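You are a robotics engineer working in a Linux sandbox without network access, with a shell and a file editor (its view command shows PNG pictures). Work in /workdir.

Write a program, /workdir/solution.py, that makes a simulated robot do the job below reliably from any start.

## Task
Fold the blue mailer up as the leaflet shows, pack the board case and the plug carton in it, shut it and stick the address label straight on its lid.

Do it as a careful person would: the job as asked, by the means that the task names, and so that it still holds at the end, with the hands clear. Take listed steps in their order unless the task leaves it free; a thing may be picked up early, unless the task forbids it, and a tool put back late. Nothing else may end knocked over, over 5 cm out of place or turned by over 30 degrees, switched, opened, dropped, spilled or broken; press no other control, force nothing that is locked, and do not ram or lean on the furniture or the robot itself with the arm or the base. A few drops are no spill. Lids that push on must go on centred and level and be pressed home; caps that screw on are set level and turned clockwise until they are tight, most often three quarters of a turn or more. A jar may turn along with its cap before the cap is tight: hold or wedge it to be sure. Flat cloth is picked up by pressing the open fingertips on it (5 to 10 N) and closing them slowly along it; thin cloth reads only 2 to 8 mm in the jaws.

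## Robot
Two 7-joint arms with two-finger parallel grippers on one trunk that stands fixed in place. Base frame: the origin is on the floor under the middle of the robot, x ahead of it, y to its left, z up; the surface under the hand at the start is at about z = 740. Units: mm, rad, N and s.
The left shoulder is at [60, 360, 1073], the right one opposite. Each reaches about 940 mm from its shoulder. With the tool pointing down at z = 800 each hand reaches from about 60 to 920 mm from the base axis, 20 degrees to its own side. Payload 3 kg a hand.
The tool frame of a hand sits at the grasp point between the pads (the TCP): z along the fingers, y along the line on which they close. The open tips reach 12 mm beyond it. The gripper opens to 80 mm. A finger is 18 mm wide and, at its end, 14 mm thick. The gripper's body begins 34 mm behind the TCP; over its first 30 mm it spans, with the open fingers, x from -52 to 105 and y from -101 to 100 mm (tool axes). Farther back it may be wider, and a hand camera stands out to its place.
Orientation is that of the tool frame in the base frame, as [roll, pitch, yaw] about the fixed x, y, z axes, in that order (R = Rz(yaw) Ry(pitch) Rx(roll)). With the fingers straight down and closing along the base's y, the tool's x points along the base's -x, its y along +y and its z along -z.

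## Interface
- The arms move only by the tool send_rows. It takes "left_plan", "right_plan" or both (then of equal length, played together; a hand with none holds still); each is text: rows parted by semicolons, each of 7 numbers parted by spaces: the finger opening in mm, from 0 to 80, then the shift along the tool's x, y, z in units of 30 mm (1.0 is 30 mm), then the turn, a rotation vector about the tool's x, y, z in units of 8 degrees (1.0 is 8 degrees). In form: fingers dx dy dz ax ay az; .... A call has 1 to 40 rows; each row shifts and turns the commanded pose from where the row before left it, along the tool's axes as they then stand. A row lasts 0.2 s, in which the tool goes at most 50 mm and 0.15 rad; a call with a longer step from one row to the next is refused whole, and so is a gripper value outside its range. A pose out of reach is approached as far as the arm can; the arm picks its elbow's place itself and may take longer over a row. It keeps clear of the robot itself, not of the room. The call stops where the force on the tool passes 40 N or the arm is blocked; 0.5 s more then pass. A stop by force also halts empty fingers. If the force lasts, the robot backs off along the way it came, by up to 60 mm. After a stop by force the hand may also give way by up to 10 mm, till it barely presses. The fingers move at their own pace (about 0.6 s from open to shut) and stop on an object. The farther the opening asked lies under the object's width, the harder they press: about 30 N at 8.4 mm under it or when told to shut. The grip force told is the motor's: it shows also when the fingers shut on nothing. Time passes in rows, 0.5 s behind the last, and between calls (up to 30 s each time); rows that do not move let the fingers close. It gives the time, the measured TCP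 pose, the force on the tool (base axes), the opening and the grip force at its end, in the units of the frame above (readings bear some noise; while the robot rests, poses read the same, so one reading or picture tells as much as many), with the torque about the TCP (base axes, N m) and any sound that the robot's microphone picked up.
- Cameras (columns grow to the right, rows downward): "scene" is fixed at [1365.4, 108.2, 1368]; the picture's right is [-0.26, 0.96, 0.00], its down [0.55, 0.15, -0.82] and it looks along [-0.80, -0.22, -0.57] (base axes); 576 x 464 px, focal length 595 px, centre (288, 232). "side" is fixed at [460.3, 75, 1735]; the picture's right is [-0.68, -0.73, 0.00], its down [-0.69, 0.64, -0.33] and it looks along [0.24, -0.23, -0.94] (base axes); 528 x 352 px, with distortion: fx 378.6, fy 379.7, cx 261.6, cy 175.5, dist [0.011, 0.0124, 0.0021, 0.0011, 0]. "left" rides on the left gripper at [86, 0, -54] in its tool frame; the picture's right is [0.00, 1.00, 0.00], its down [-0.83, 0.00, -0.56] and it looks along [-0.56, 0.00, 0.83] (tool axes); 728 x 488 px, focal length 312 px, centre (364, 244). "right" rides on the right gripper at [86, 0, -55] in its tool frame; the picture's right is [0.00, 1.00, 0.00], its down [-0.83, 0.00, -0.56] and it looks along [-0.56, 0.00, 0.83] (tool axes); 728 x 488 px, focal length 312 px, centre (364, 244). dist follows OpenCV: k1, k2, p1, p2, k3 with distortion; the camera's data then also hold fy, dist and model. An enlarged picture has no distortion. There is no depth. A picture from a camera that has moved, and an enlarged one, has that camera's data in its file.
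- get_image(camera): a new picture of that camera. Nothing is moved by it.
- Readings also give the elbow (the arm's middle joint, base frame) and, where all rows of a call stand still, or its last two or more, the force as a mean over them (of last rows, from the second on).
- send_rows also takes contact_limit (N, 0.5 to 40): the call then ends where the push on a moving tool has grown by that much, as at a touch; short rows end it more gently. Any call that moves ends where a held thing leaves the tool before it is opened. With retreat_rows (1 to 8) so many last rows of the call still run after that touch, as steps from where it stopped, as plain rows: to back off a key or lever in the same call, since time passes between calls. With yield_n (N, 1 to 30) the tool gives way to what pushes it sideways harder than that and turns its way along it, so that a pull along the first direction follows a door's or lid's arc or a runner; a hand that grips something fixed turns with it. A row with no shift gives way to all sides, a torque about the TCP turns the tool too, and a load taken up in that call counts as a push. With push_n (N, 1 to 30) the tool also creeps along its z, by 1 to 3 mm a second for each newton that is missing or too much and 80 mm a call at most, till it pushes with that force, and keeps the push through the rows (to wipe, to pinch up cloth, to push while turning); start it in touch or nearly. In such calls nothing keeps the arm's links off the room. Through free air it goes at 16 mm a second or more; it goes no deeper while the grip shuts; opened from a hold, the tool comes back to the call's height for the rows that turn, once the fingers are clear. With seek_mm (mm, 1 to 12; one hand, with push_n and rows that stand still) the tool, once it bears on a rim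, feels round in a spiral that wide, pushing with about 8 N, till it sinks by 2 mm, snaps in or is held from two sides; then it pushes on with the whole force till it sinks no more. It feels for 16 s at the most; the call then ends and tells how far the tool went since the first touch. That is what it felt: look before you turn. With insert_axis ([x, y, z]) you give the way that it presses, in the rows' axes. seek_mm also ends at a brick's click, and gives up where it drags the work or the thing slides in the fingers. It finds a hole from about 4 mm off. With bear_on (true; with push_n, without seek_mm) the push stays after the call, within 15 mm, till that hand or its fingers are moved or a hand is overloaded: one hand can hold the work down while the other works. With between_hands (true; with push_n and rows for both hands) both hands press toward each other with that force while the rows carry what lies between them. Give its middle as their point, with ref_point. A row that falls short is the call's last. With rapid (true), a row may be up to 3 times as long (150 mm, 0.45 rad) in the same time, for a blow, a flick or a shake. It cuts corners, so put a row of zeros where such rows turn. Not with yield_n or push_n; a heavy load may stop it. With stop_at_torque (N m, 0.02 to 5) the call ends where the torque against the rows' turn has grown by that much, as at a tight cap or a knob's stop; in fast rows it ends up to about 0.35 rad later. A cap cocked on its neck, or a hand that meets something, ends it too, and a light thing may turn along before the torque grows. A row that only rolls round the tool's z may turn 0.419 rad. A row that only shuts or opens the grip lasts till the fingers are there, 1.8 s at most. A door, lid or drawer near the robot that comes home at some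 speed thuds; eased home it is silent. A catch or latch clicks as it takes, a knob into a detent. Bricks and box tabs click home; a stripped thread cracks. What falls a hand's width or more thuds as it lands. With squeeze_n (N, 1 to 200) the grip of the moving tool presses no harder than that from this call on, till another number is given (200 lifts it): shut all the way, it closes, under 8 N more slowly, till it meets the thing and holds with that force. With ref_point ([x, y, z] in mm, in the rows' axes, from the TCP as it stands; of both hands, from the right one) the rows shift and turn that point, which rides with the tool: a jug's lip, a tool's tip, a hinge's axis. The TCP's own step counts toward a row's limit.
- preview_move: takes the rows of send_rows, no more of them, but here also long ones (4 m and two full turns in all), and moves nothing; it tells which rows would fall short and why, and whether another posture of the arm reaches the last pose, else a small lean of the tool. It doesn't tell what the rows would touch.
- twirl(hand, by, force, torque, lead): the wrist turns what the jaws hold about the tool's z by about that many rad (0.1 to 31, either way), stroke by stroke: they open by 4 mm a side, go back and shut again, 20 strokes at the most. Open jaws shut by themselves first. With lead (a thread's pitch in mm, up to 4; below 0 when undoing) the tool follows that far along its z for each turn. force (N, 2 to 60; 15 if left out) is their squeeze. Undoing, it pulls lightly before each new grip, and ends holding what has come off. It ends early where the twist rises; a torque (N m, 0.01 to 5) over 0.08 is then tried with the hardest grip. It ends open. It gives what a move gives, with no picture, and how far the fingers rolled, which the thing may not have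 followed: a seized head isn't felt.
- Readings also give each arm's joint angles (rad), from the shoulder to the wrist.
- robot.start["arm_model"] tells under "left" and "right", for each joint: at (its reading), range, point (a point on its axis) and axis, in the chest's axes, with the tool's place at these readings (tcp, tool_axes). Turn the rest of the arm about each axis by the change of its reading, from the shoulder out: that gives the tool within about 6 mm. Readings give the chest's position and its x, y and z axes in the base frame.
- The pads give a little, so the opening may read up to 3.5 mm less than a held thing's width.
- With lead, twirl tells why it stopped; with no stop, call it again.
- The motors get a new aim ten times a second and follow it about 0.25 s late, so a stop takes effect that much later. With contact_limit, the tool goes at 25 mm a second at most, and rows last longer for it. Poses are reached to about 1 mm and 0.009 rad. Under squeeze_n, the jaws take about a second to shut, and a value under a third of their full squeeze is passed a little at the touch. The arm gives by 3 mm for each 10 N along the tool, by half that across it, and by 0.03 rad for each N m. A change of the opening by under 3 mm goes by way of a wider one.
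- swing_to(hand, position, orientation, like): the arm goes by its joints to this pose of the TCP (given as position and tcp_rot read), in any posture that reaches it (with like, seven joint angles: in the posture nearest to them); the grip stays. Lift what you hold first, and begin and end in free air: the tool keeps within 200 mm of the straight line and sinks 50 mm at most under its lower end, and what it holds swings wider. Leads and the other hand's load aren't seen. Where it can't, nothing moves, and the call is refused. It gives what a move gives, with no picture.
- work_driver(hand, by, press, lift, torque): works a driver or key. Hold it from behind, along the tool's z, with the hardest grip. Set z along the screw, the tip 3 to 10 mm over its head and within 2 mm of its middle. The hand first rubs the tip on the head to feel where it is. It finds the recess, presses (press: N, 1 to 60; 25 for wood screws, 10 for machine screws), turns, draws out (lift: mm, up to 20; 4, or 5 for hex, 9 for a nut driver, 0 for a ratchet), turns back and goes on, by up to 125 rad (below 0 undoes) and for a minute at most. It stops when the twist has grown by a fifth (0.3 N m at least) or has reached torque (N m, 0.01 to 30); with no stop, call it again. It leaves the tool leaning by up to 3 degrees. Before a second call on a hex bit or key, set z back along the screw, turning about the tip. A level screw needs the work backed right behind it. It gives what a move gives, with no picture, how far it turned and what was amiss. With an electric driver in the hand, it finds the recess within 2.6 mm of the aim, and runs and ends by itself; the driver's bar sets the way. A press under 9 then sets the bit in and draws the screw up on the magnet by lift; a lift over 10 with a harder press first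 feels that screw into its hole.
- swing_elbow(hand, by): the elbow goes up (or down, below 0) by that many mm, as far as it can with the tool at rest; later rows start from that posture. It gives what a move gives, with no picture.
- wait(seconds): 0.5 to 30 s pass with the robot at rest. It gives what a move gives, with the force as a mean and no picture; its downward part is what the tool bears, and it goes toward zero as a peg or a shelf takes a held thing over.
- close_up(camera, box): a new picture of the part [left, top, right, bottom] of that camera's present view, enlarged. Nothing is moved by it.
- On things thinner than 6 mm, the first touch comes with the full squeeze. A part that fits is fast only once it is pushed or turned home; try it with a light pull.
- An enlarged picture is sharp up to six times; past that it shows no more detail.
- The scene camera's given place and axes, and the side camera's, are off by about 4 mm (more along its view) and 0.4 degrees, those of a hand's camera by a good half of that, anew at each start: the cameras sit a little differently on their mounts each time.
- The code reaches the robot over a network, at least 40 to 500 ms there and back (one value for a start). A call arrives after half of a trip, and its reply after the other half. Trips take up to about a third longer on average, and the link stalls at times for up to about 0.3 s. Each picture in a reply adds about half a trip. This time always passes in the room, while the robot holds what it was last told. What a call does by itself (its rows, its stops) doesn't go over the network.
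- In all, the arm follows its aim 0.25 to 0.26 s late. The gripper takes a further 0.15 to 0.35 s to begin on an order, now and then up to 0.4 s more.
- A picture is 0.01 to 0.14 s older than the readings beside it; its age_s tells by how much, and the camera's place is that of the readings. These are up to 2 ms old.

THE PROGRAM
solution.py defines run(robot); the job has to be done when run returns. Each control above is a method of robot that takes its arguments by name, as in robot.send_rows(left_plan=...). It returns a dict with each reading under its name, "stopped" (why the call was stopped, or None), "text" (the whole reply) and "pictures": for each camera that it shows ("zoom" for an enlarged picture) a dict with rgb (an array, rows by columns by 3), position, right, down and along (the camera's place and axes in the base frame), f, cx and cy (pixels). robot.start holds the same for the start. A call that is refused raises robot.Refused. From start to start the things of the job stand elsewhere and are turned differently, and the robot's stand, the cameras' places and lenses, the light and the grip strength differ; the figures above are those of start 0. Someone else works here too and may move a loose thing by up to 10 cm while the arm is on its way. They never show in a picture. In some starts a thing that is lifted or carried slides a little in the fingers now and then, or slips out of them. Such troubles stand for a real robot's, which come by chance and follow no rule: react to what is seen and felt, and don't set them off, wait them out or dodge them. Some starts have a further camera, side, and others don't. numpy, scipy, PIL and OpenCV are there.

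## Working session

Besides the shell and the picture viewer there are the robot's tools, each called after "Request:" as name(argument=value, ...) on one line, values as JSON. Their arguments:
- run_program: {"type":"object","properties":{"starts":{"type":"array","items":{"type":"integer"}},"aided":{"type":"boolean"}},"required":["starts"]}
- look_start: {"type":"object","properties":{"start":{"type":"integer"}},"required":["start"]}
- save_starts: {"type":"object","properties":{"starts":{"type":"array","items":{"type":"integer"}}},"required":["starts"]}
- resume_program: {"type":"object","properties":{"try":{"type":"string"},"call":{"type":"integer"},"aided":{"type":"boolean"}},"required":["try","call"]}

Start 0 reads:
time: 0.0
left_position: [578.9, 145.0, 1079.5]
left_tcp_rot: [3.142, 0.0, -3.142]
left_wrist_force: [-0.3, -0.6, 0.0]
left_moment: [-0.01, -0.02, -0.03]
left_grip_width: 80.1
left_finger_force: 0.2
left_joint angles: [0.311, 0.037, 0.084, 2.002, -0.003, 1.103, 0.394]
left_elbow: [145.5, 323.2, 1384.5]
right_position: [481.9, -263.8, 1019.8]
right_tcp_rot: [3.141, 0.0, -3.141]
right_wrist_force: [0.4, 0.5, 0.3]
right_moment: [0.03, 0.03, -0.01]
right_grip_width: 79.9
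right_finger_force: 0.0
right_joint angles: [0.096, -0.283, 0.127, 2.519, 0.045, 0.904, 0.19]
right_elbow: [51.1, -350.7, 1398.8]
chest position: [-0.1, 0.1, 1073.2]
chest axes: [[1.0, 0.0, 0.0], [0.0, 1.0, 0.0], [0.0, 0.0, 1.0]]
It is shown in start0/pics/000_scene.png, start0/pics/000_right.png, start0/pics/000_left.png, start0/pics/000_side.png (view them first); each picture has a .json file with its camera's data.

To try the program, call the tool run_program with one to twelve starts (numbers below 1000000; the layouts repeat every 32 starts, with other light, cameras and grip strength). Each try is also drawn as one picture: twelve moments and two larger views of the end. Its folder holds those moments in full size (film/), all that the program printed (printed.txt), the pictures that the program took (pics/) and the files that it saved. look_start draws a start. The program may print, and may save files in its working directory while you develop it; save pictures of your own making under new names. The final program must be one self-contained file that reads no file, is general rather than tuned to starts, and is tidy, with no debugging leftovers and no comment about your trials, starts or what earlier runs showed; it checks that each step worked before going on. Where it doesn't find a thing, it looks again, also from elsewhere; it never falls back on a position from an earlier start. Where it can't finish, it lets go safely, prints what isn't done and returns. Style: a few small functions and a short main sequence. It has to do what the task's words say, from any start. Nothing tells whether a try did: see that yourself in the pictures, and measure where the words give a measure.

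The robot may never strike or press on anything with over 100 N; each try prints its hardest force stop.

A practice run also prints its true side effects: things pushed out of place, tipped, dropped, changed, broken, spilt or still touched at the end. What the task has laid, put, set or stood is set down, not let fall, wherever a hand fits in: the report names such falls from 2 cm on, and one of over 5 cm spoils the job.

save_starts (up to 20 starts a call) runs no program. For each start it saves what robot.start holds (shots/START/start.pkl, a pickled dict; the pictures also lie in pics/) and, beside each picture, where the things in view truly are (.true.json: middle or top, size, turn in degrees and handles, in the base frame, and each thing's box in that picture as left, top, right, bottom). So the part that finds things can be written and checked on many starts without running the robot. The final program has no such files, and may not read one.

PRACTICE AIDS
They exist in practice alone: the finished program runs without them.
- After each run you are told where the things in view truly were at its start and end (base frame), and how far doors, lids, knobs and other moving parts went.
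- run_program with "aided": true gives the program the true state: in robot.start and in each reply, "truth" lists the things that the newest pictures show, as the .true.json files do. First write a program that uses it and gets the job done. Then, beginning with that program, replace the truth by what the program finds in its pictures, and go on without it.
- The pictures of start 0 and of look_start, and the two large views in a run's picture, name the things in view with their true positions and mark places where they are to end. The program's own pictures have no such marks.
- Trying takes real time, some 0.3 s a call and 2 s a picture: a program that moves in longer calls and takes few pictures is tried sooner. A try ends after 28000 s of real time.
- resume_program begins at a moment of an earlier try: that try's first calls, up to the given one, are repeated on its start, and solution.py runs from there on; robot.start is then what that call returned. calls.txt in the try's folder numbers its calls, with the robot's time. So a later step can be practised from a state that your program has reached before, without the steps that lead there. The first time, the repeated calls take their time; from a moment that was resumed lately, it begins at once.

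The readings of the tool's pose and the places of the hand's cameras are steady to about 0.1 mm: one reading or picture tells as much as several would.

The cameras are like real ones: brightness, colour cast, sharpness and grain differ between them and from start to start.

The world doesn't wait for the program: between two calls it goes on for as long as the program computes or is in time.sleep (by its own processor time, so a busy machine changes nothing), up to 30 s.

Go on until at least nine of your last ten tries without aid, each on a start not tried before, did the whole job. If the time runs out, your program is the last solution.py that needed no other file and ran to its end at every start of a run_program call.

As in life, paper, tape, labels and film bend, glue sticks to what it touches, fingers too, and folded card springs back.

```bash
cd /workdir; ls -laR . | head -60; cat start0/pics/*.json; nproc; free -g; python3 -V; pip list 2>/dev/null
```

```text
.:
total 16
drwxr-xr-x  4 agent agent 4096 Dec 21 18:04 .
drwxr-xr-x 22 root  root  4096 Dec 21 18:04 ..
drwxr-xr-x  2 agent agent 4096 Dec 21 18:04 pics
drwxr-xr-x  3 agent agent 4096 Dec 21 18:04 start0

./pics:
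total 8
drwxr-xr-x 2 agent agent 4096 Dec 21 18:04 .
drwxr-xr-x 4 agent agent 4096 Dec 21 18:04 ..

./start0:
total 12
drwxr-xr-x 3 agent agent 4096 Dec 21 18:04 .
drwxr-xr-x 4 agent agent 4096 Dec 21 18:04 ..
drwxr-xr-x 2 agent agent 4096 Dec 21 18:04 pics

./start0/pics:
total 1520
drwxr-xr-x 2 agent agent   4096 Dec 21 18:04 .
drwxr-xr-x 3 agent agent   4096 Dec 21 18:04 ..
-rw-r--r-- 1 agent agent    195 Jan  1  1970 000_left.json
-rw-r--r-- 1 agent agent 420744 Jan  1  1970 000_left.png
-rw-r--r-- 1 agent agent    196 Jan  1  1970 000_right.json
-rw-r--r-- 1 agent agent 453044 Jan  1  1970 000_right.png
-rw-r--r-- 1 agent agent    195 Jan  1  1970 000_scene.json
-rw-r--r-- 1 agent agent 362981 Jan  1  1970 000_scene.png
-rw-r--r-- 1 agent agent    272 Jan  1  1970 000_side.json
-rw-r--r-- 1 agent agent 289326 Jan  1  1970 000_side.png
{"position": [493.1, 144.7, 1134.6], "right": [-0.0001, 1.0, -0.0007], "down": [0.8268, 0.0005, 0.5626], "along": [0.5626, -0.0005, -0.8268], "f": 312.4, "cx": 364.0, "cy": 244.0, "age_s": 0.036}{"position": [395.4, -262.9, 1074.1], "right": [-0.0003, 1.0, -0.0007], "down": [0.8267, 0.0007, 0.5626], "along": [0.5626, -0.0004, -0.8267], "f": 312.4, "cx": 364.0, "cy": 244.0, "age_s": 0.034}{"position": [1365.4, 108.2, 1368.0], "right": [-0.2646, 0.9643, 0.0], "down": [0.5459, 0.1498, -0.8244], "along": [-0.795, -0.2182, -0.566], "f": 595.1, "cx": 288.0, "cy": 232.0, "age_s": 0.031}{"position": [460.3, 75.0, 1735.0], "right": [-0.6805, -0.7327, 0.0], "down": [-0.6909, 0.6417, -0.3331], "along": [0.2441, -0.2267, -0.9429], "f": 378.6, "cx": 261.6, "cy": 175.5, "fy": 379.7, "dist": [0.011, 0.0124, 0.0021, 0.0011, 0], "model": "radial", "age_s": 0.023}2
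               total        used        free      shared  buff/cache   available
Mem:               3           0           3           0           0           3
Swap:              0           0           0
Python 3.13.15
```

View /workdir/start0/pics/000_scene.png

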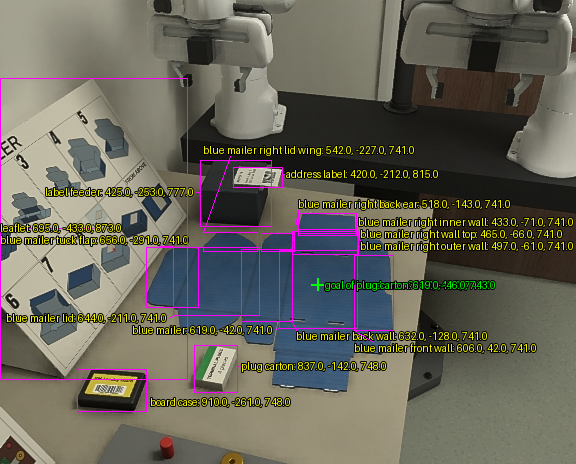

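View /workdir/start0/pics/000_right.png

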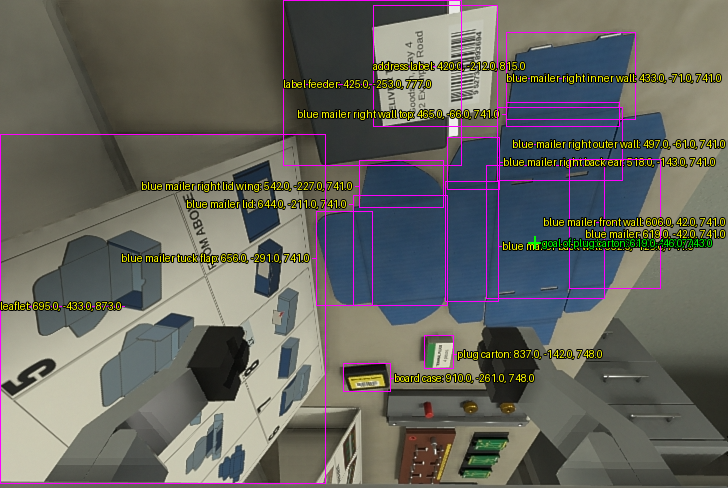

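View /workdir/start0/pics/000_left.png

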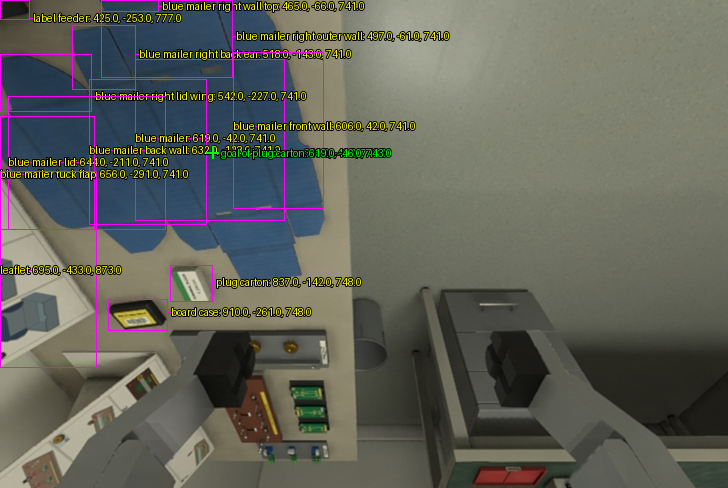

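View /workdir/start0/pics/000_side.png

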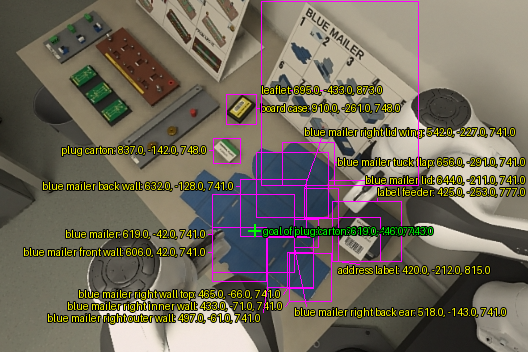

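Request:
save_starts(starts=[0,1,2,3,4,5,6,7,8,9,10,11,12,13,14,15])

```text
shots/0: start.pkl, pics/000_scene.true.json, pics/000_right.true.json, pics/000_left.true.json, pics/000_side.true.json
shots/1: start.pkl, pics/000_scene.true.json, pics/000_right.true.json, pics/000_left.true.json, pics/000_side.true.json
shots/2: start.pkl, pics/000_scene.true.json, pics/000_right.true.json, pics/000_left.true.json, pics/000_side.true.json
shots/3: start.pkl, pics/000_scene.true.json, pics/000_right.true.json, pics/000_left.true.json, pics/000_side.true.json
shots/4: start.pkl, pics/000_scene.true.json, pics/000_right.true.json, pics/000_left.true.json, pics/000_side.true.json
shots/5: start.pkl, pics/000_scene.true.json, pics/000_right.true.json, pics/000_left.true.json, pics/000_side.true.json
shots/6: start.pkl, pics/000_scene.true.json, pics/000_right.true.json, pics/000_left.true.json, pics/000_side.true.json
shots/7: start.pkl, pics/000_scene.true.json, pics/000_right.true.json, pics/000_left.true.json, pics/000_side.true.json
shots/8: start.pkl, pics/000_scene.true.json, pics/000_right.true.json, pics/000_left.true.json, pics/000_side.true.json
shots/9: start.pkl, pics/000_scene.true.json, pics/000_right.true.json, pics/000_left.true.json, pics/000_side.true.json
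shots/10: start.pkl, pics/000_scene.true.json, pics/000_right.true.json, pics/000_left.true.json, pics/000_side.true.json
shots/11: start.pkl, pics/000_scene.true.json, pics/000_right.true.json, pics/000_left.true.json, pics/000_side.true.json
shots/12: start.pkl, pics/000_scene.true.json, pics/000_right.true.json, pics/000_left.true.json, pics/000_side.true.json
shots/13: start.pkl, pics/000_scene.true.json, pics/000_right.true.json, pics/000_left.true.json, pics/000_side.true.json
shots/14: start.pkl, pics/000_scene.true.json, pics/000_right.true.json, pics/000_left.true.json, pics/000_side.true.json
shots/15: start.pkl, pics/000_scene.true.json, pics/000_right.true.json, pics/000_left.true.json, pics/000_side.true.json
```

Request:
save_starts(starts=[16,17,18,19,20,21,22,23,24,25,26,27,28,29,30,31])

```text
shots/16: start.pkl, pics/000_scene.true.json, pics/000_right.true.json, pics/000_left.true.json, pics/000_side.true.json
shots/17: start.pkl, pics/000_scene.true.json, pics/000_right.true.json, pics/000_left.true.json, pics/000_side.true.json
shots/18: start.pkl, pics/000_scene.true.json, pics/000_right.true.json, pics/000_left.true.json, pics/000_side.true.json
shots/19: start.pkl, pics/000_scene.true.json, pics/000_right.true.json, pics/000_left.true.json, pics/000_side.true.json
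shots/20: start.pkl, pics/000_scene.true.json, pics/000_right.true.json, pics/000_left.true.json, pics/000_side.true.json
shots/21: start.pkl, pics/000_scene.true.json, pics/000_right.true.json, pics/000_left.true.json, pics/000_side.true.json
shots/22: start.pkl, pics/000_scene.true.json, pics/000_right.true.json, pics/000_left.true.json, pics/000_side.true.json
shots/23: start.pkl, pics/000_scene.true.json, pics/000_right.true.json, pics/000_left.true.json, pics/000_side.true.json
shots/24: start.pkl, pics/000_scene.true.json, pics/000_right.true.json, pics/000_left.true.json, pics/000_side.true.json
shots/25: start.pkl, pics/000_scene.true.json, pics/000_right.true.json, pics/000_left.true.json, pics/000_side.true.json
shots/26: start.pkl, pics/000_scene.true.json, pics/000_right.true.json, pics/000_left.true.json, pics/000_side.true.json
shots/27: start.pkl, pics/000_scene.true.json, pics/000_right.true.json, pics/000_left.true.json, pics/000_side.true.json
shots/28: start.pkl, pics/000_scene.true.json, pics/000_right.true.json, pics/000_left.true.json, pics/000_side.true.json
shots/29: start.pkl, pics/000_scene.true.json, pics/000_right.true.json, pics/000_left.true.json, pics/000_side.true.json
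shots/30: start.pkl, pics/000_scene.true.json, pics/000_right.true.json, pics/000_left.true.json, pics/000_side.true.json
shots/31: start.pkl, pics/000_scene.true.json, pics/000_right.true.json, pics/000_left.true.json, pics/000_side.true.json
```

```bash
cd /workdir; ls -R shots/0; cat shots/0/pics/000_scene.true.json; python3 -c "
import pickle
d=pickle.load(open('shots/0/start.pkl','rb'))
for k,v in d.items():
    if k!='pictures': print(k,':',v)
for k,v in d['pictures'].items(): print(k,{a:(b if a!='rgb' else b.shape) for a,b in v.items()})
"; python3 -c "
import numpy, scipy, cv2, PIL; print(numpy.__version__, scipy.__version__, cv2.__version__, PIL.__version__)"; python3 -c "import matplotlib"; python3 -c "import mujoco"
```

```text
shots/0:
pics
start.pkl

shots/0/pics:
000_left.json
000_left.png
000_left.true.json
000_right.json
000_right.png
000_right.true.json
000_scene.json
000_scene.png
000_scene.true.json
000_side.json
000_side.png
000_side.true.json
{"time_s": 0.0, "things": [{"name": "blue mailer", "centre": [619.0, -42.0, 741.0], "size": [186.0, 113.0, 3.0], "yaw": -171.0, "tilt": 0, "foot_top_z": [740.0, 743.0], "box": [279, 250, 357, 328]}, {"name": "board case", "centre": [910.0, -261.0, 748.0], "size": [76.0, 54.0, 17.0], "yaw": 99.0, "tilt": 0, "foot_top_z": [740.0, 757.0], "box": [77, 369, 146, 411]}, {"name": "blue mailer inside", "top": [619.0, -46.0, 743.0], "size": [142.0, 86.0], "yaw": -171.0}, {"name": "plug carton", "centre": [837.0, -142.0, 748.0], "size": [64.0, 40.0, 16.0], "yaw": -177.0, "tilt": 0, "foot_top_z": [740.0, 756.0], "box": [194, 345, 237, 392]}, {"name": "address label", "centre": [420.0, -212.0, 815.0], "size": [66.0, 84.0, 0.0], "yaw": -172.0, "tilt": 0, "foot_top_z": [814.0, 816.0], "box": [233, 167, 282, 187]}, {"name":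 "label feeder", "centre": [425.0, -253.0, 777.0], "size": [120.0, 118.0, 75.0], "yaw": -172.0, "tilt": 0, "foot_top_z": [740.0, 815.0], "box": [200, 160, 271, 226]}, {"name": "blue mailer right lid wing", "centre": [542.0, -227.0, 741.0], "handles": [[523.0, -242.0, 741.0]], "moves": "turns", "axis": [-0.15, 0.99, 0.0], "pivot": [563.0, -222.0, 741.0], "now": 0.0, "shut_open": [90.0, 0.0], "box": [203, 232, 257, 251]}, {"name": "blue mailer right back ear", "centre": [518.0, -143.0, 741.0], "handles": [[498.0, -142.0, 741.0]], "moves": "turns", "axis": [-0.15, 0.99, 0.0], "pivot": [543.0, -142.0, 741.0], "now": 0.0, "shut_open": [90.0, 0.0], "box": [261, 233, 294, 251]}, {"name": "blue mailer lid", "centre": [644.0, -211.0, 741.0], "moves": "turns", "axis": [-0.99, -0.15, 0.0], "pivot": [636.0, -157.0, 741.0], "now": -0.0, "shut_open": [90.0, 0.0], "box": [173, 247, 259, 315]}, {"name": "blue mailer tuck flap", "centre": [656.0, -291.0, 741.0], "handles": [[659.0, -309.0, 741.0]], "moves": "turns", "axis": [-0.99, -0.15, 0.0], "pivot": [652.0, -265.0, 741.0], "now": -0.0, "shut_open": [90.0, 0.0], "box": [146, 247, 198, 307]}, {"name": "leaflet", "centre": [695.0, -433.0, 873.0], "size": [420.0, 193.0, 265.0], "yaw": 180.0, "tilt": 0, "foot_top_z": [740.0, 1005.0], "box": [0, 78, 187, 379]}, {"name": "blue mailer right wall top", "centre": [465.0, -66.0, 741.0], "moves": "turns", "axis": [-0.15, 0.99, 0.0], "pivot": [468.0, -65.0, 741.0], "now": 0.0, "shut_open": [90.0, 0.0], "box": [298, 229, 356, 235]}, {"name": "blue mailer right inner wall", "centre": [433.0, -71.0, 741.0], "handles": [[412.0, -74.0, 741.0]], "moves": "turns", "axis": [-0.15, 0.99, 0.0], "pivot": [461.0, -66.0, 741.0], "now": 0.0, "shut_open": [90.0, 0.0], "box": [298, 213, 356, 233]}, {"name": "blue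 mailer back wall", "centre": [632.0, -128.0, 741.0], "moves": "turns", "axis": [-0.99, -0.15, 0.0], "pivot": [627.0, -98.0, 741.0], "now": -0.0, "shut_open": [90.0, 0.0], "box": [241, 249, 292, 321]}, {"name": "blue mailer right outer wall", "centre": [497.0, -61.0, 741.0], "moves": "turns", "axis": [-0.15, 0.99, 0.0], "pivot": [526.0, -56.0, 741.0], "now": -0.0, "shut_open": [90.0, 0.0], "box": [292, 231, 358, 254]}, {"name": "blue mailer front wall", "centre": [606.0, 42.0, 741.0], "moves": "turns", "axis": [0.99, 0.15, 0.0], "pivot": [610.0, 13.0, 741.0], "now": 0.0, "shut_open": [90.0, 0.0], "box": [354, 255, 393, 330]}]}stopped : None
text : time: 0.0
left_position: [578.9, 145.0, 1079.5]
left_tcp_rot: [3.142, 0.0, -3.142]
left_wrist_force: [-0.3, -0.6, 0.0]
left_moment: [-0.01, -0.02, -0.03]
left_grip_width: 80.1
left_finger_force: 0.2
left_joint angles: [0.311, 0.037, 0.084, 2.002, -0.003, 1.103, 0.394]
left_elbow: [145.5, 323.2, 1384.5]
right_position: [481.9, -263.8, 1019.8]
right_tcp_rot: [3.141, 0.0, -3.141]
right_wrist_force: [0.4, 0.5, 0.3]
right_moment: [0.03, 0.03, -0.01]
right_grip_width: 79.9
right_finger_force: 0.0
right_joint angles: [0.096, -0.283, 0.127, 2.519, 0.045, 0.904, 0.19]
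right_elbow: [51.1, -350.7, 1398.8]
chest position: [-0.1, 0.1, 1073.2]
chest axes: [[1.0, 0.0, 0.0], [0.0, 1.0, 0.0], [0.0, 0.0, 1.0]]
time : 0.0
left_position : [578.9, 145.0, 1079.5]
left_tcp_rot : [3.142, 0.0, -3.142]
left_wrist_force : [-0.3, -0.6, 0.0]
left_moment : [-0.01, -0.02, -0.03]
left_grip_width : 80.1
left_finger_force : 0.2
left_joint angles : [0.311, 0.037, 0.084, 2.002, -0.003, 1.103, 0.394]
left_elbow : [145.5, 323.2, 1384.5]
right_position : [481.9, -263.8, 1019.8]
right_tcp_rot : [3.141, 0.0, -3.141]
right_wrist_force : [0.4, 0.5, 0.3]
right_moment : [0.03, 0.03, -0.01]
right_grip_width : 79.9
right_finger_force : 0.0
right_joint angles : [0.096, -0.283, 0.127, 2.519, 0.045, 0.904, 0.19]
right_elbow : [51.1, -350.7, 1398.8]
chest position : [-0.1, 0.1, 1073.2]
chest axes : [[1.0, 0.0, 0.0], [0.0, 1.0, 0.0], [0.0, 0.0, 1.0]]
arm_model : {'left': {'at': [0.31032, 0.03578, 0.08343, 2.00259, -0.00332, 1.1034, 0.39514], 'range': [[-2.86234, 2.86234], [-1.72788, 1.72788], [-2.86234, 2.86234], [0.10472, 3.03687], [-2.86234, 2.86234], [-0.57596, 3.12414], [-3.64774, 2.07694]], 'point': [[60.0, 360.0, 0.0], [60.0, 360.0, 0.0], [70.8, 356.5, 315.8], [146.9, 324.9, 312.9], [497.7, 178.9, 213.5], [497.7, 178.9, 213.5], [578.9, 145.0, 106.5]], 'axis': [[0.0, 0.0, -1.0], [0.3054, 0.9522, 0.0], [-0.0341, 0.0109, -0.9994], [0.3836, 0.9235, -0.003], [-0.8239, 0.3437, 0.4506], [0.385, 0.9229, 0.0], [0.0001, 0.0, 1.0]], 'slides': [False, False, False, False, False, False, False], 'tcp': [578.9, 145.0, 6.5], 'tool_axes': [[-1.0, 0.0, 0.0001], [0.0, 1.0, 0.0], [-0.0001, 0.0, -1.0]]}, 'right': {'at': [0.09547, -0.28222, 0.12723, 2.51764, 0.04503, 0.90443, 0.18989], 'range': [[-2.86234, 2.86234], [-1.72788, 1.72788], [-2.86234, 2.86234], [0.10472, 3.03687], [-2.86234, 2.86234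], [-0.57596, 3.12414], [-3.64774, 2.07694]], 'point': [[60.0, -360.0, 0.0], [60.0, -360.0, 0.0], [-27.6, -368.4, 303.5], [49.6, -350.5, 326.3], [395.4, -280.2, 153.7], [395.4, -280.2, 153.7], [481.8, -263.6, 46.7]], 'axis': [[0.0, 0.0, 1.0], [-0.0954, 0.9954, 0.0], [-0.2772, -0.0266, 0.9604], [-0.2159, 0.9758, -0.0353], [0.772, 0.1484, -0.6181], [-0.1888, 0.982, 0.0], [0.0, 0.0, -1.0]], 'slides': [False, False, False, False, False, False, False], 'tcp': [481.8, -263.6, -53.3], 'tool_axes': [[-1.0, 0.0, 0.0], [0.0, 1.0, 0.0], [0.0, 0.0, -1.0]]}}
scene {'position': array([1365.4,  108.2, 1368. ]), 'right': array([-0.2646,  0.9643,  0.    ]), 'down': array([ 0.5459,  0.1498, -0.8244]), 'along': array([-0.795 , -0.2182, -0.566 ]), 'f': 595.1, 'cx': 288.0, 'cy': 232.0, 'age_s': 0.031, 'rgb': (464, 576, 3)}
right {'position': array([ 395.4, -262.9, 1074.1]), 'right': array([-3.e-04,  1.e+00, -7.e-04]), 'down': array([8.267e-01, 7.000e-04, 5.626e-01]), 'along': array([ 5.626e-01, -4.000e-04, -8.267e-01]), 'f': 312.4, 'cx': 364.0, 'cy': 244.0, 'age_s': 0.034, 'rgb': (488, 728, 3)}
left {'position': array([ 493.1,  144.7, 1134.6]), 'right': array([-1.e-04,  1.e+00, -7.e-04]), 'down': array([8.268e-01, 5.000e-04, 5.626e-01]), 'along': array([ 5.626e-01, -5.000e-04, -8.268e-01]), 'f': 312.4, 'cx': 364.0, 'cy': 244.0, 'age_s': 0.036, 'rgb': (488, 728, 3)}
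side {'position': array([ 460.3,   75. , 1735. ]), 'right': array([-0.6805, -0.7327,  0.    ]), 'down': array([-0.6909,  0.6417, -0.3331]), 'along': array([ 0.2441, -0.2267, -0.9429]), 'f': 378.6, 'cx': 261.6, 'cy': 175.5, 'fy': 379.7, 'dist': array([0.011 , 0.0124, 0.0021, 0.0011, 0.    ]), 'model': 'radial', 'age_s': 0.023, 'rgb': (352, 528, 3)}
2.3.5 1.16.1 4.12.0 12.3.0Traceback (most recent call last):
  File "<string>", line 1, in <module>
    import matplotlib
ModuleNotFoundError: No module named 'matplotlib'
```

```bash
cd /workdir; mkdir -p dev; cat > dev/summ.py <<'E'
import pickle, json, glob, numpy as np
from PIL import Image, ImageDraw
for s in range(32):
    d=pickle.load(open(f'shots/{s}/start.pkl','rb'))
    T={}
    for f in glob.glob(f'shots/{s}/pics/*.true.json'):
        for t in json.load(open(f))['things']: T[t['name']]=t
    def g(n):
        t=T.get(n)
        if not t: return '-'
        return f"{[int(x) for x in t['centre']]} y{t['yaw']:.0f} {[int(x) for x in t['size']]}"
    print(s,'M',g('blue mailer'),'B',g('board case'),'P',g('plug carton'),'L',g('address label'),'F',g('label feeder')[:24],'Lf',g('leaflet')[:24], 'side' in d['pictures'], d['chest position'])
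for k in range(2):
  W=Image.new('RGB',(576*4,464*4))
  for s in range(16):
    d=pickle.load(open(f'shots/{s+16*k}/start.pkl','rb'))
    im=Image.fromarray(d['pictures']['scene']['rgb']); ImageDraw.Draw(im).text((5,5),str(s+16*k),fill=(255,0,0))
    W.paste(im,(576*(s%4),464*(s//4)))
  W.save(f'dev/scenes{k}.png')
E
python3 dev/summ.py
```

```text
0 M [619, -42, 741] y-171 [186, 113, 3] B [910, -261, 748] y99 [76, 54, 17] P [837, -142, 748] y-177 [64, 40, 16] L [420, -212, 815] y-172 [66, 84, 0] F [425, -253, 777] y-172 [ Lf [695, -433, 873] y180 [4 True [-0.1, 0.1, 1073.2]
1 M [559, 6, 741] y173 [186, 113, 3] B [825, -239, 748] y-91 [76, 54, 17] P [716, -242, 748] y84 [64, 40, 16] L [366, -193, 815] y173 [66, 84, 0] F [361, -233, 777] y173 [1 Lf [676, -426, 873] y180 [4 True [-0.0, 0.2, 1073.1]
2 M [586, -33, 741] y-161 [186, 113, 3] B [844, -247, 748] y-131 [76, 54, 17] P [849, 68, 748] y153 [64, 40, 16] L [352, -188, 815] y-170 [66, 84, 0] F [360, -228, 777] y-170 [ Lf [645, -433, 873] y180 [4 True [-0.0, 0.1, 1073.1]
3 M [593, -6, 741] y165 [186, 113, 3] B [833, -216, 748] y-13 [76, 54, 17] P [847, 15, 748] y-76 [64, 40, 16] L [378, -203, 815] y175 [66, 84, 0] F [375, -244, 777] y175 [1 Lf [652, -432, 873] y-180 [ True [-0.1, -0.0, 1073.1]
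4 M [629, -22, 741] y160 [186, 113, 3] B [793, -232, 748] y128 [76, 54, 17] P [810, 75, 748] y42 [64, 40, 16] L [353, -140, 815] y179 [66, 84, 0] F - Lf [645, -433, 873] y180 [4 True [-0.0, 0.0, 1073.1]
5 M [609, -22, 741] y-161 [186, 113, 3] B [838, -265, 748] y-131 [76, 54, 17] P [837, -89, 748] y-111 [64, 40, 16] L [366, -217, 815] y179 [66, 84, 0] F [365, -258, 777] y179 [1 Lf [645, -433, 873] y180 [4 True [0.1, 0.0, 1072.9]
6 M [631, -26, 741] y158 [186, 113, 3] B [790, -224, 748] y113 [76, 54, 17] P [843, 35, 748] y-79 [64, 40, 16] L [349, -183, 815] y-177 [66, 84, 0] F [351, -224, 777] y-177 [ Lf [645, -433, 873] y180 [4 True [0.0, -0.2, 1073.1]
7 M [585, -74, 741] y176 [186, 113, 3] B [813, -234, 748] y-127 [76, 54, 17] P [843, 14, 748] y-157 [64, 40, 16] L [365, -246, 815] y-176 [66, 84, 0] F [369, -287, 777] y-176 [ Lf [657, -485, 873] y180 [4 True [0.3, -0.1, 1072.9]
8 M [619, 4, 741] y-178 [186, 113, 3] B [810, -221, 748] y-125 [76, 54, 17] P [832, -107, 748] y-48 [64, 40, 16] L [362, -171, 815] y-166 [66, 84, 0] F [372, -211, 777] y-166 [ Lf [645, -433, 873] y180 [4 True [0.0, -0.0, 1072.9]
9 M [618, -139, 741] y173 [186, 113, 3] B [827, -258, 748] y47 [76, 54, 17] P [856, -47, 748] y-70 [64, 40, 16] L [351, -299, 815] y178 [66, 84, 0] F [350, -340, 777] y178 [1 Lf [645, -533, 873] y180 [4 True [-0.1, -0.1, 1072.8]
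10 M [639, -13, 741] y174 [186, 113, 3] B [830, -219, 748] y110 [76, 54, 17] P [906, -125, 748] y-159 [64, 40, 16] L [398, -223, 815] y-178 [66, 84, 0] F [400, -264, 777] y-178 [ Lf [697, -431, 873] y-179 [ True [-0.2, 0.0, 1072.9]
11 M [575, -16, 741] y-168 [186, 113, 3] B [774, -243, 748] y-176 [76, 54, 17] P [791, -90, 748] y-20 [64, 40, 16] L [365, -208, 815] y-166 [66, 84, 0] F [375, -248, 777] y-166 [ Lf [645, -433, 873] y180 [4 True [0.0, -0.2, 1073.0]
12 M [587, 36, 741] y177 [186, 113, 3] B [830, -250, 748] y115 [76, 54, 17] P [799, -114, 748] y27 [64, 40, 16] L [360, -204, 815] y-179 [66, 84, 0] F [360, -245, 777] y-179 [ Lf [645, -433, 873] y180 [4 True [-0.0, 0.1, 1073.0]
13 M [622, 23, 741] y166 [186, 113, 3] B [819, -235, 748] y3 [76, 54, 17] P [829, 75, 748] y-66 [64, 40, 16] L [359, -194, 815] y-172 [66, 84, 0] F [365, -235, 777] y-172 [ Lf [675, -425, 873] y-179 [ True [-0.0, -0.1, 1072.9]
14 M [583, 178, 741] y-141 [186, 113, 3] B [877, 153, 748] y104 [76, 54, 17] P [848, 287, 748] y-32 [64, 40, 16] L [550, -103, 815] y-145 [66, 84, 0] F [574, -136, 777] y-145 [ Lf - True [0.2, -0.0, 1073.0]
15 M [616, 3, 741] y-155 [186, 113, 3] B [841, -167, 748] y-101 [76, 54, 17] P [862, -57, 748] y-86 [64, 40, 16] L [381, -174, 815] y162 [66, 84, 0] F [368, -213, 777] y162 [1 Lf [645, -433, 873] y180 [4 True [-0.2, 0.1, 1073.1]
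16 M [568, -140, 741] y-176 [186, 113, 3] B [834, -288, 748] y62 [76, 54, 17] P [832, -41, 748] y146 [64, 40, 16] L [358, -240, 815] y177 [66, 84, 0] F [356, -281, 777] y177 [1 Lf [637, -525, 873] y-179 [ True [0.1, 0.1, 1073.0]
17 M [594, -97, 741] y173 [186, 113, 3] B [840, -248, 748] y-167 [76, 54, 17] P [802, 9, 748] y141 [64, 40, 16] L [349, -205, 815] y-176 [66, 84, 0] F [352, -246, 777] y-176 [ Lf [628, -479, 873] y-179 [ True [-0.1, 0.1, 1072.9]
18 M [504, 377, 741] y-130 [186, 113, 3] B [768, 508, 748] y48 [76, 54, 17] P [643, 632, 748] y134 [64, 40, 16] L [428, 140, 815] y-137 [66, 84, 0] F [457, 110, 777] y-137 [1 Lf [830, 147, 873] y-134 [4 True [-0.0, -0.2, 1073.0]
19 M [605, 19, 741] y169 [186, 113, 3] B [850, -150, 748] y172 [76, 54, 17] P [836, 79, 748] y-172 [64, 40, 16] L [371, -195, 815] y-170 [66, 84, 0] F [378, -235, 777] y-170 [ Lf [645, -433, 873] y180 [4 True [-0.1, -0.0, 1073.1]
20 M [628, -55, 741] y164 [186, 113, 3] B [831, -194, 748] y-179 [76, 54, 17] P [820, 49, 748] y156 [64, 40, 16] L [389, -162, 815] y158 [66, 84, 0] F [373, -200, 777] y158 [1 Lf [658, -434, 873] y-180 [ True [-0.0, 0.1, 1072.8]
21 M [644, 22, 741] y-179 [186, 113, 3] B [871, -254, 748] y-155 [76, 54, 17] P [886, -96, 748] y28 [64, 40, 16] L [410, -192, 815] y-177 [66, 84, 0] F [412, -233, 777] y-177 [ Lf - True [0.0, -0.1, 1072.8]
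22 M [602, 15, 741] y-161 [186, 113, 3] B [851, -154, 748] y-67 [76, 54, 17] P [844, -37, 748] y-61 [64, 40, 16] L [360, -209, 815] y-174 [66, 84, 0] F - Lf [645, -433, 873] y180 [4 True [0.0, 0.0, 1073.0]
23 M [572, 20, 741] y-168 [186, 113, 3] B [789, -197, 748] y-142 [76, 54, 17] P [836, -56, 748] y-175 [64, 40, 16] L [358, -206, 815] y-171 [66, 84, 0] F [365, -247, 777] y-171 [ Lf [662, -431, 873] y-180 [ True [0.0, -0.1, 1073.0]
24 M [588, -95, 741] y-164 [186, 113, 3] B [852, -256, 748] y-63 [76, 54, 17] P [838, -125, 748] y54 [64, 40, 16] L [408, -242, 815] y-164 [66, 84, 0] F [419, -281, 777] y-164 [ Lf [643, -482, 873] y179 [4 True [0.1, 0.0, 1072.9]
25 M [596, -106, 741] y-165 [186, 113, 3] B [814, -328, 748] y-78 [76, 54, 17] P [861, -68, 748] y111 [64, 40, 16] L [357, -246, 815] y-176 [66, 84, 0] F [360, -287, 777] y-176 [ Lf [645, -533, 873] y180 [4 True [-0.2, -0.1, 1073.0]
26 M [540, -54, 741] y-170 [186, 113, 3] B [828, -178, 748] y-173 [76, 54, 17] P [820, 62, 748] y-157 [64, 40, 16] L [356, -197, 815] y-175 [66, 84, 0] F [360, -238, 777] y-175 [ Lf [645, -433, 873] y180 [4 True [0.1, 0.0, 1072.9]
27 M [508, 351, 741] y-118 [186, 113, 3] B [835, 338, 748] y-101 [76, 54, 17] P [660, 599, 748] y-92 [64, 40, 16] L [490, 87, 815] y-112 [66, 84, 0] F [528, 72, 777] y-112 [12 Lf - True [-0.1, 0.0, 1072.9]
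28 M [598, -28, 741] y172 [186, 113, 3] B [779, -198, 748] y-59 [76, 54, 17] P [812, 53, 748] y107 [64, 40, 16] L [369, -134, 815] y-176 [66, 84, 0] F [372, -175, 777] y-176 [ Lf [680, -428, 873] y-179 [ True [0.1, -0.1, 1072.9]
29 M [591, 3, 741] y168 [186, 113, 3] B [805, -154, 748] y124 [76, 54, 17] P [789, 67, 748] y64 [64, 40, 16] L [358, -173, 815] y174 [66, 84, 0] F [354, -214, 777] y174 [1 Lf [710, -433, 873] y-180 [ True [0.0, 0.1, 1073.0]
30 M [576, -63, 741] y71 [186, 113, 3] B [801, -239, 748] y57 [76, 54, 17] P [841, -60, 748] y152 [64, 40, 16] L [401, -195, 815] y163 [66, 84, 0] F [389, -234, 777] y163 [1 Lf [645, -433, 873] y180 [4 True [0.0, 0.0, 1072.9]
31 M [639, -99, 741] y-163 [186, 113, 3] B [847, -323, 748] y-49 [76, 54, 17] P [909, -191, 748] y42 [64, 40, 16] L [413, -243, 815] y-178 [66, 84, 0] F [414, -284, 777] y-178 [ Lf [691, -531, 873] y179 [4 True [-0.0, 0.0, 1072.9]
```

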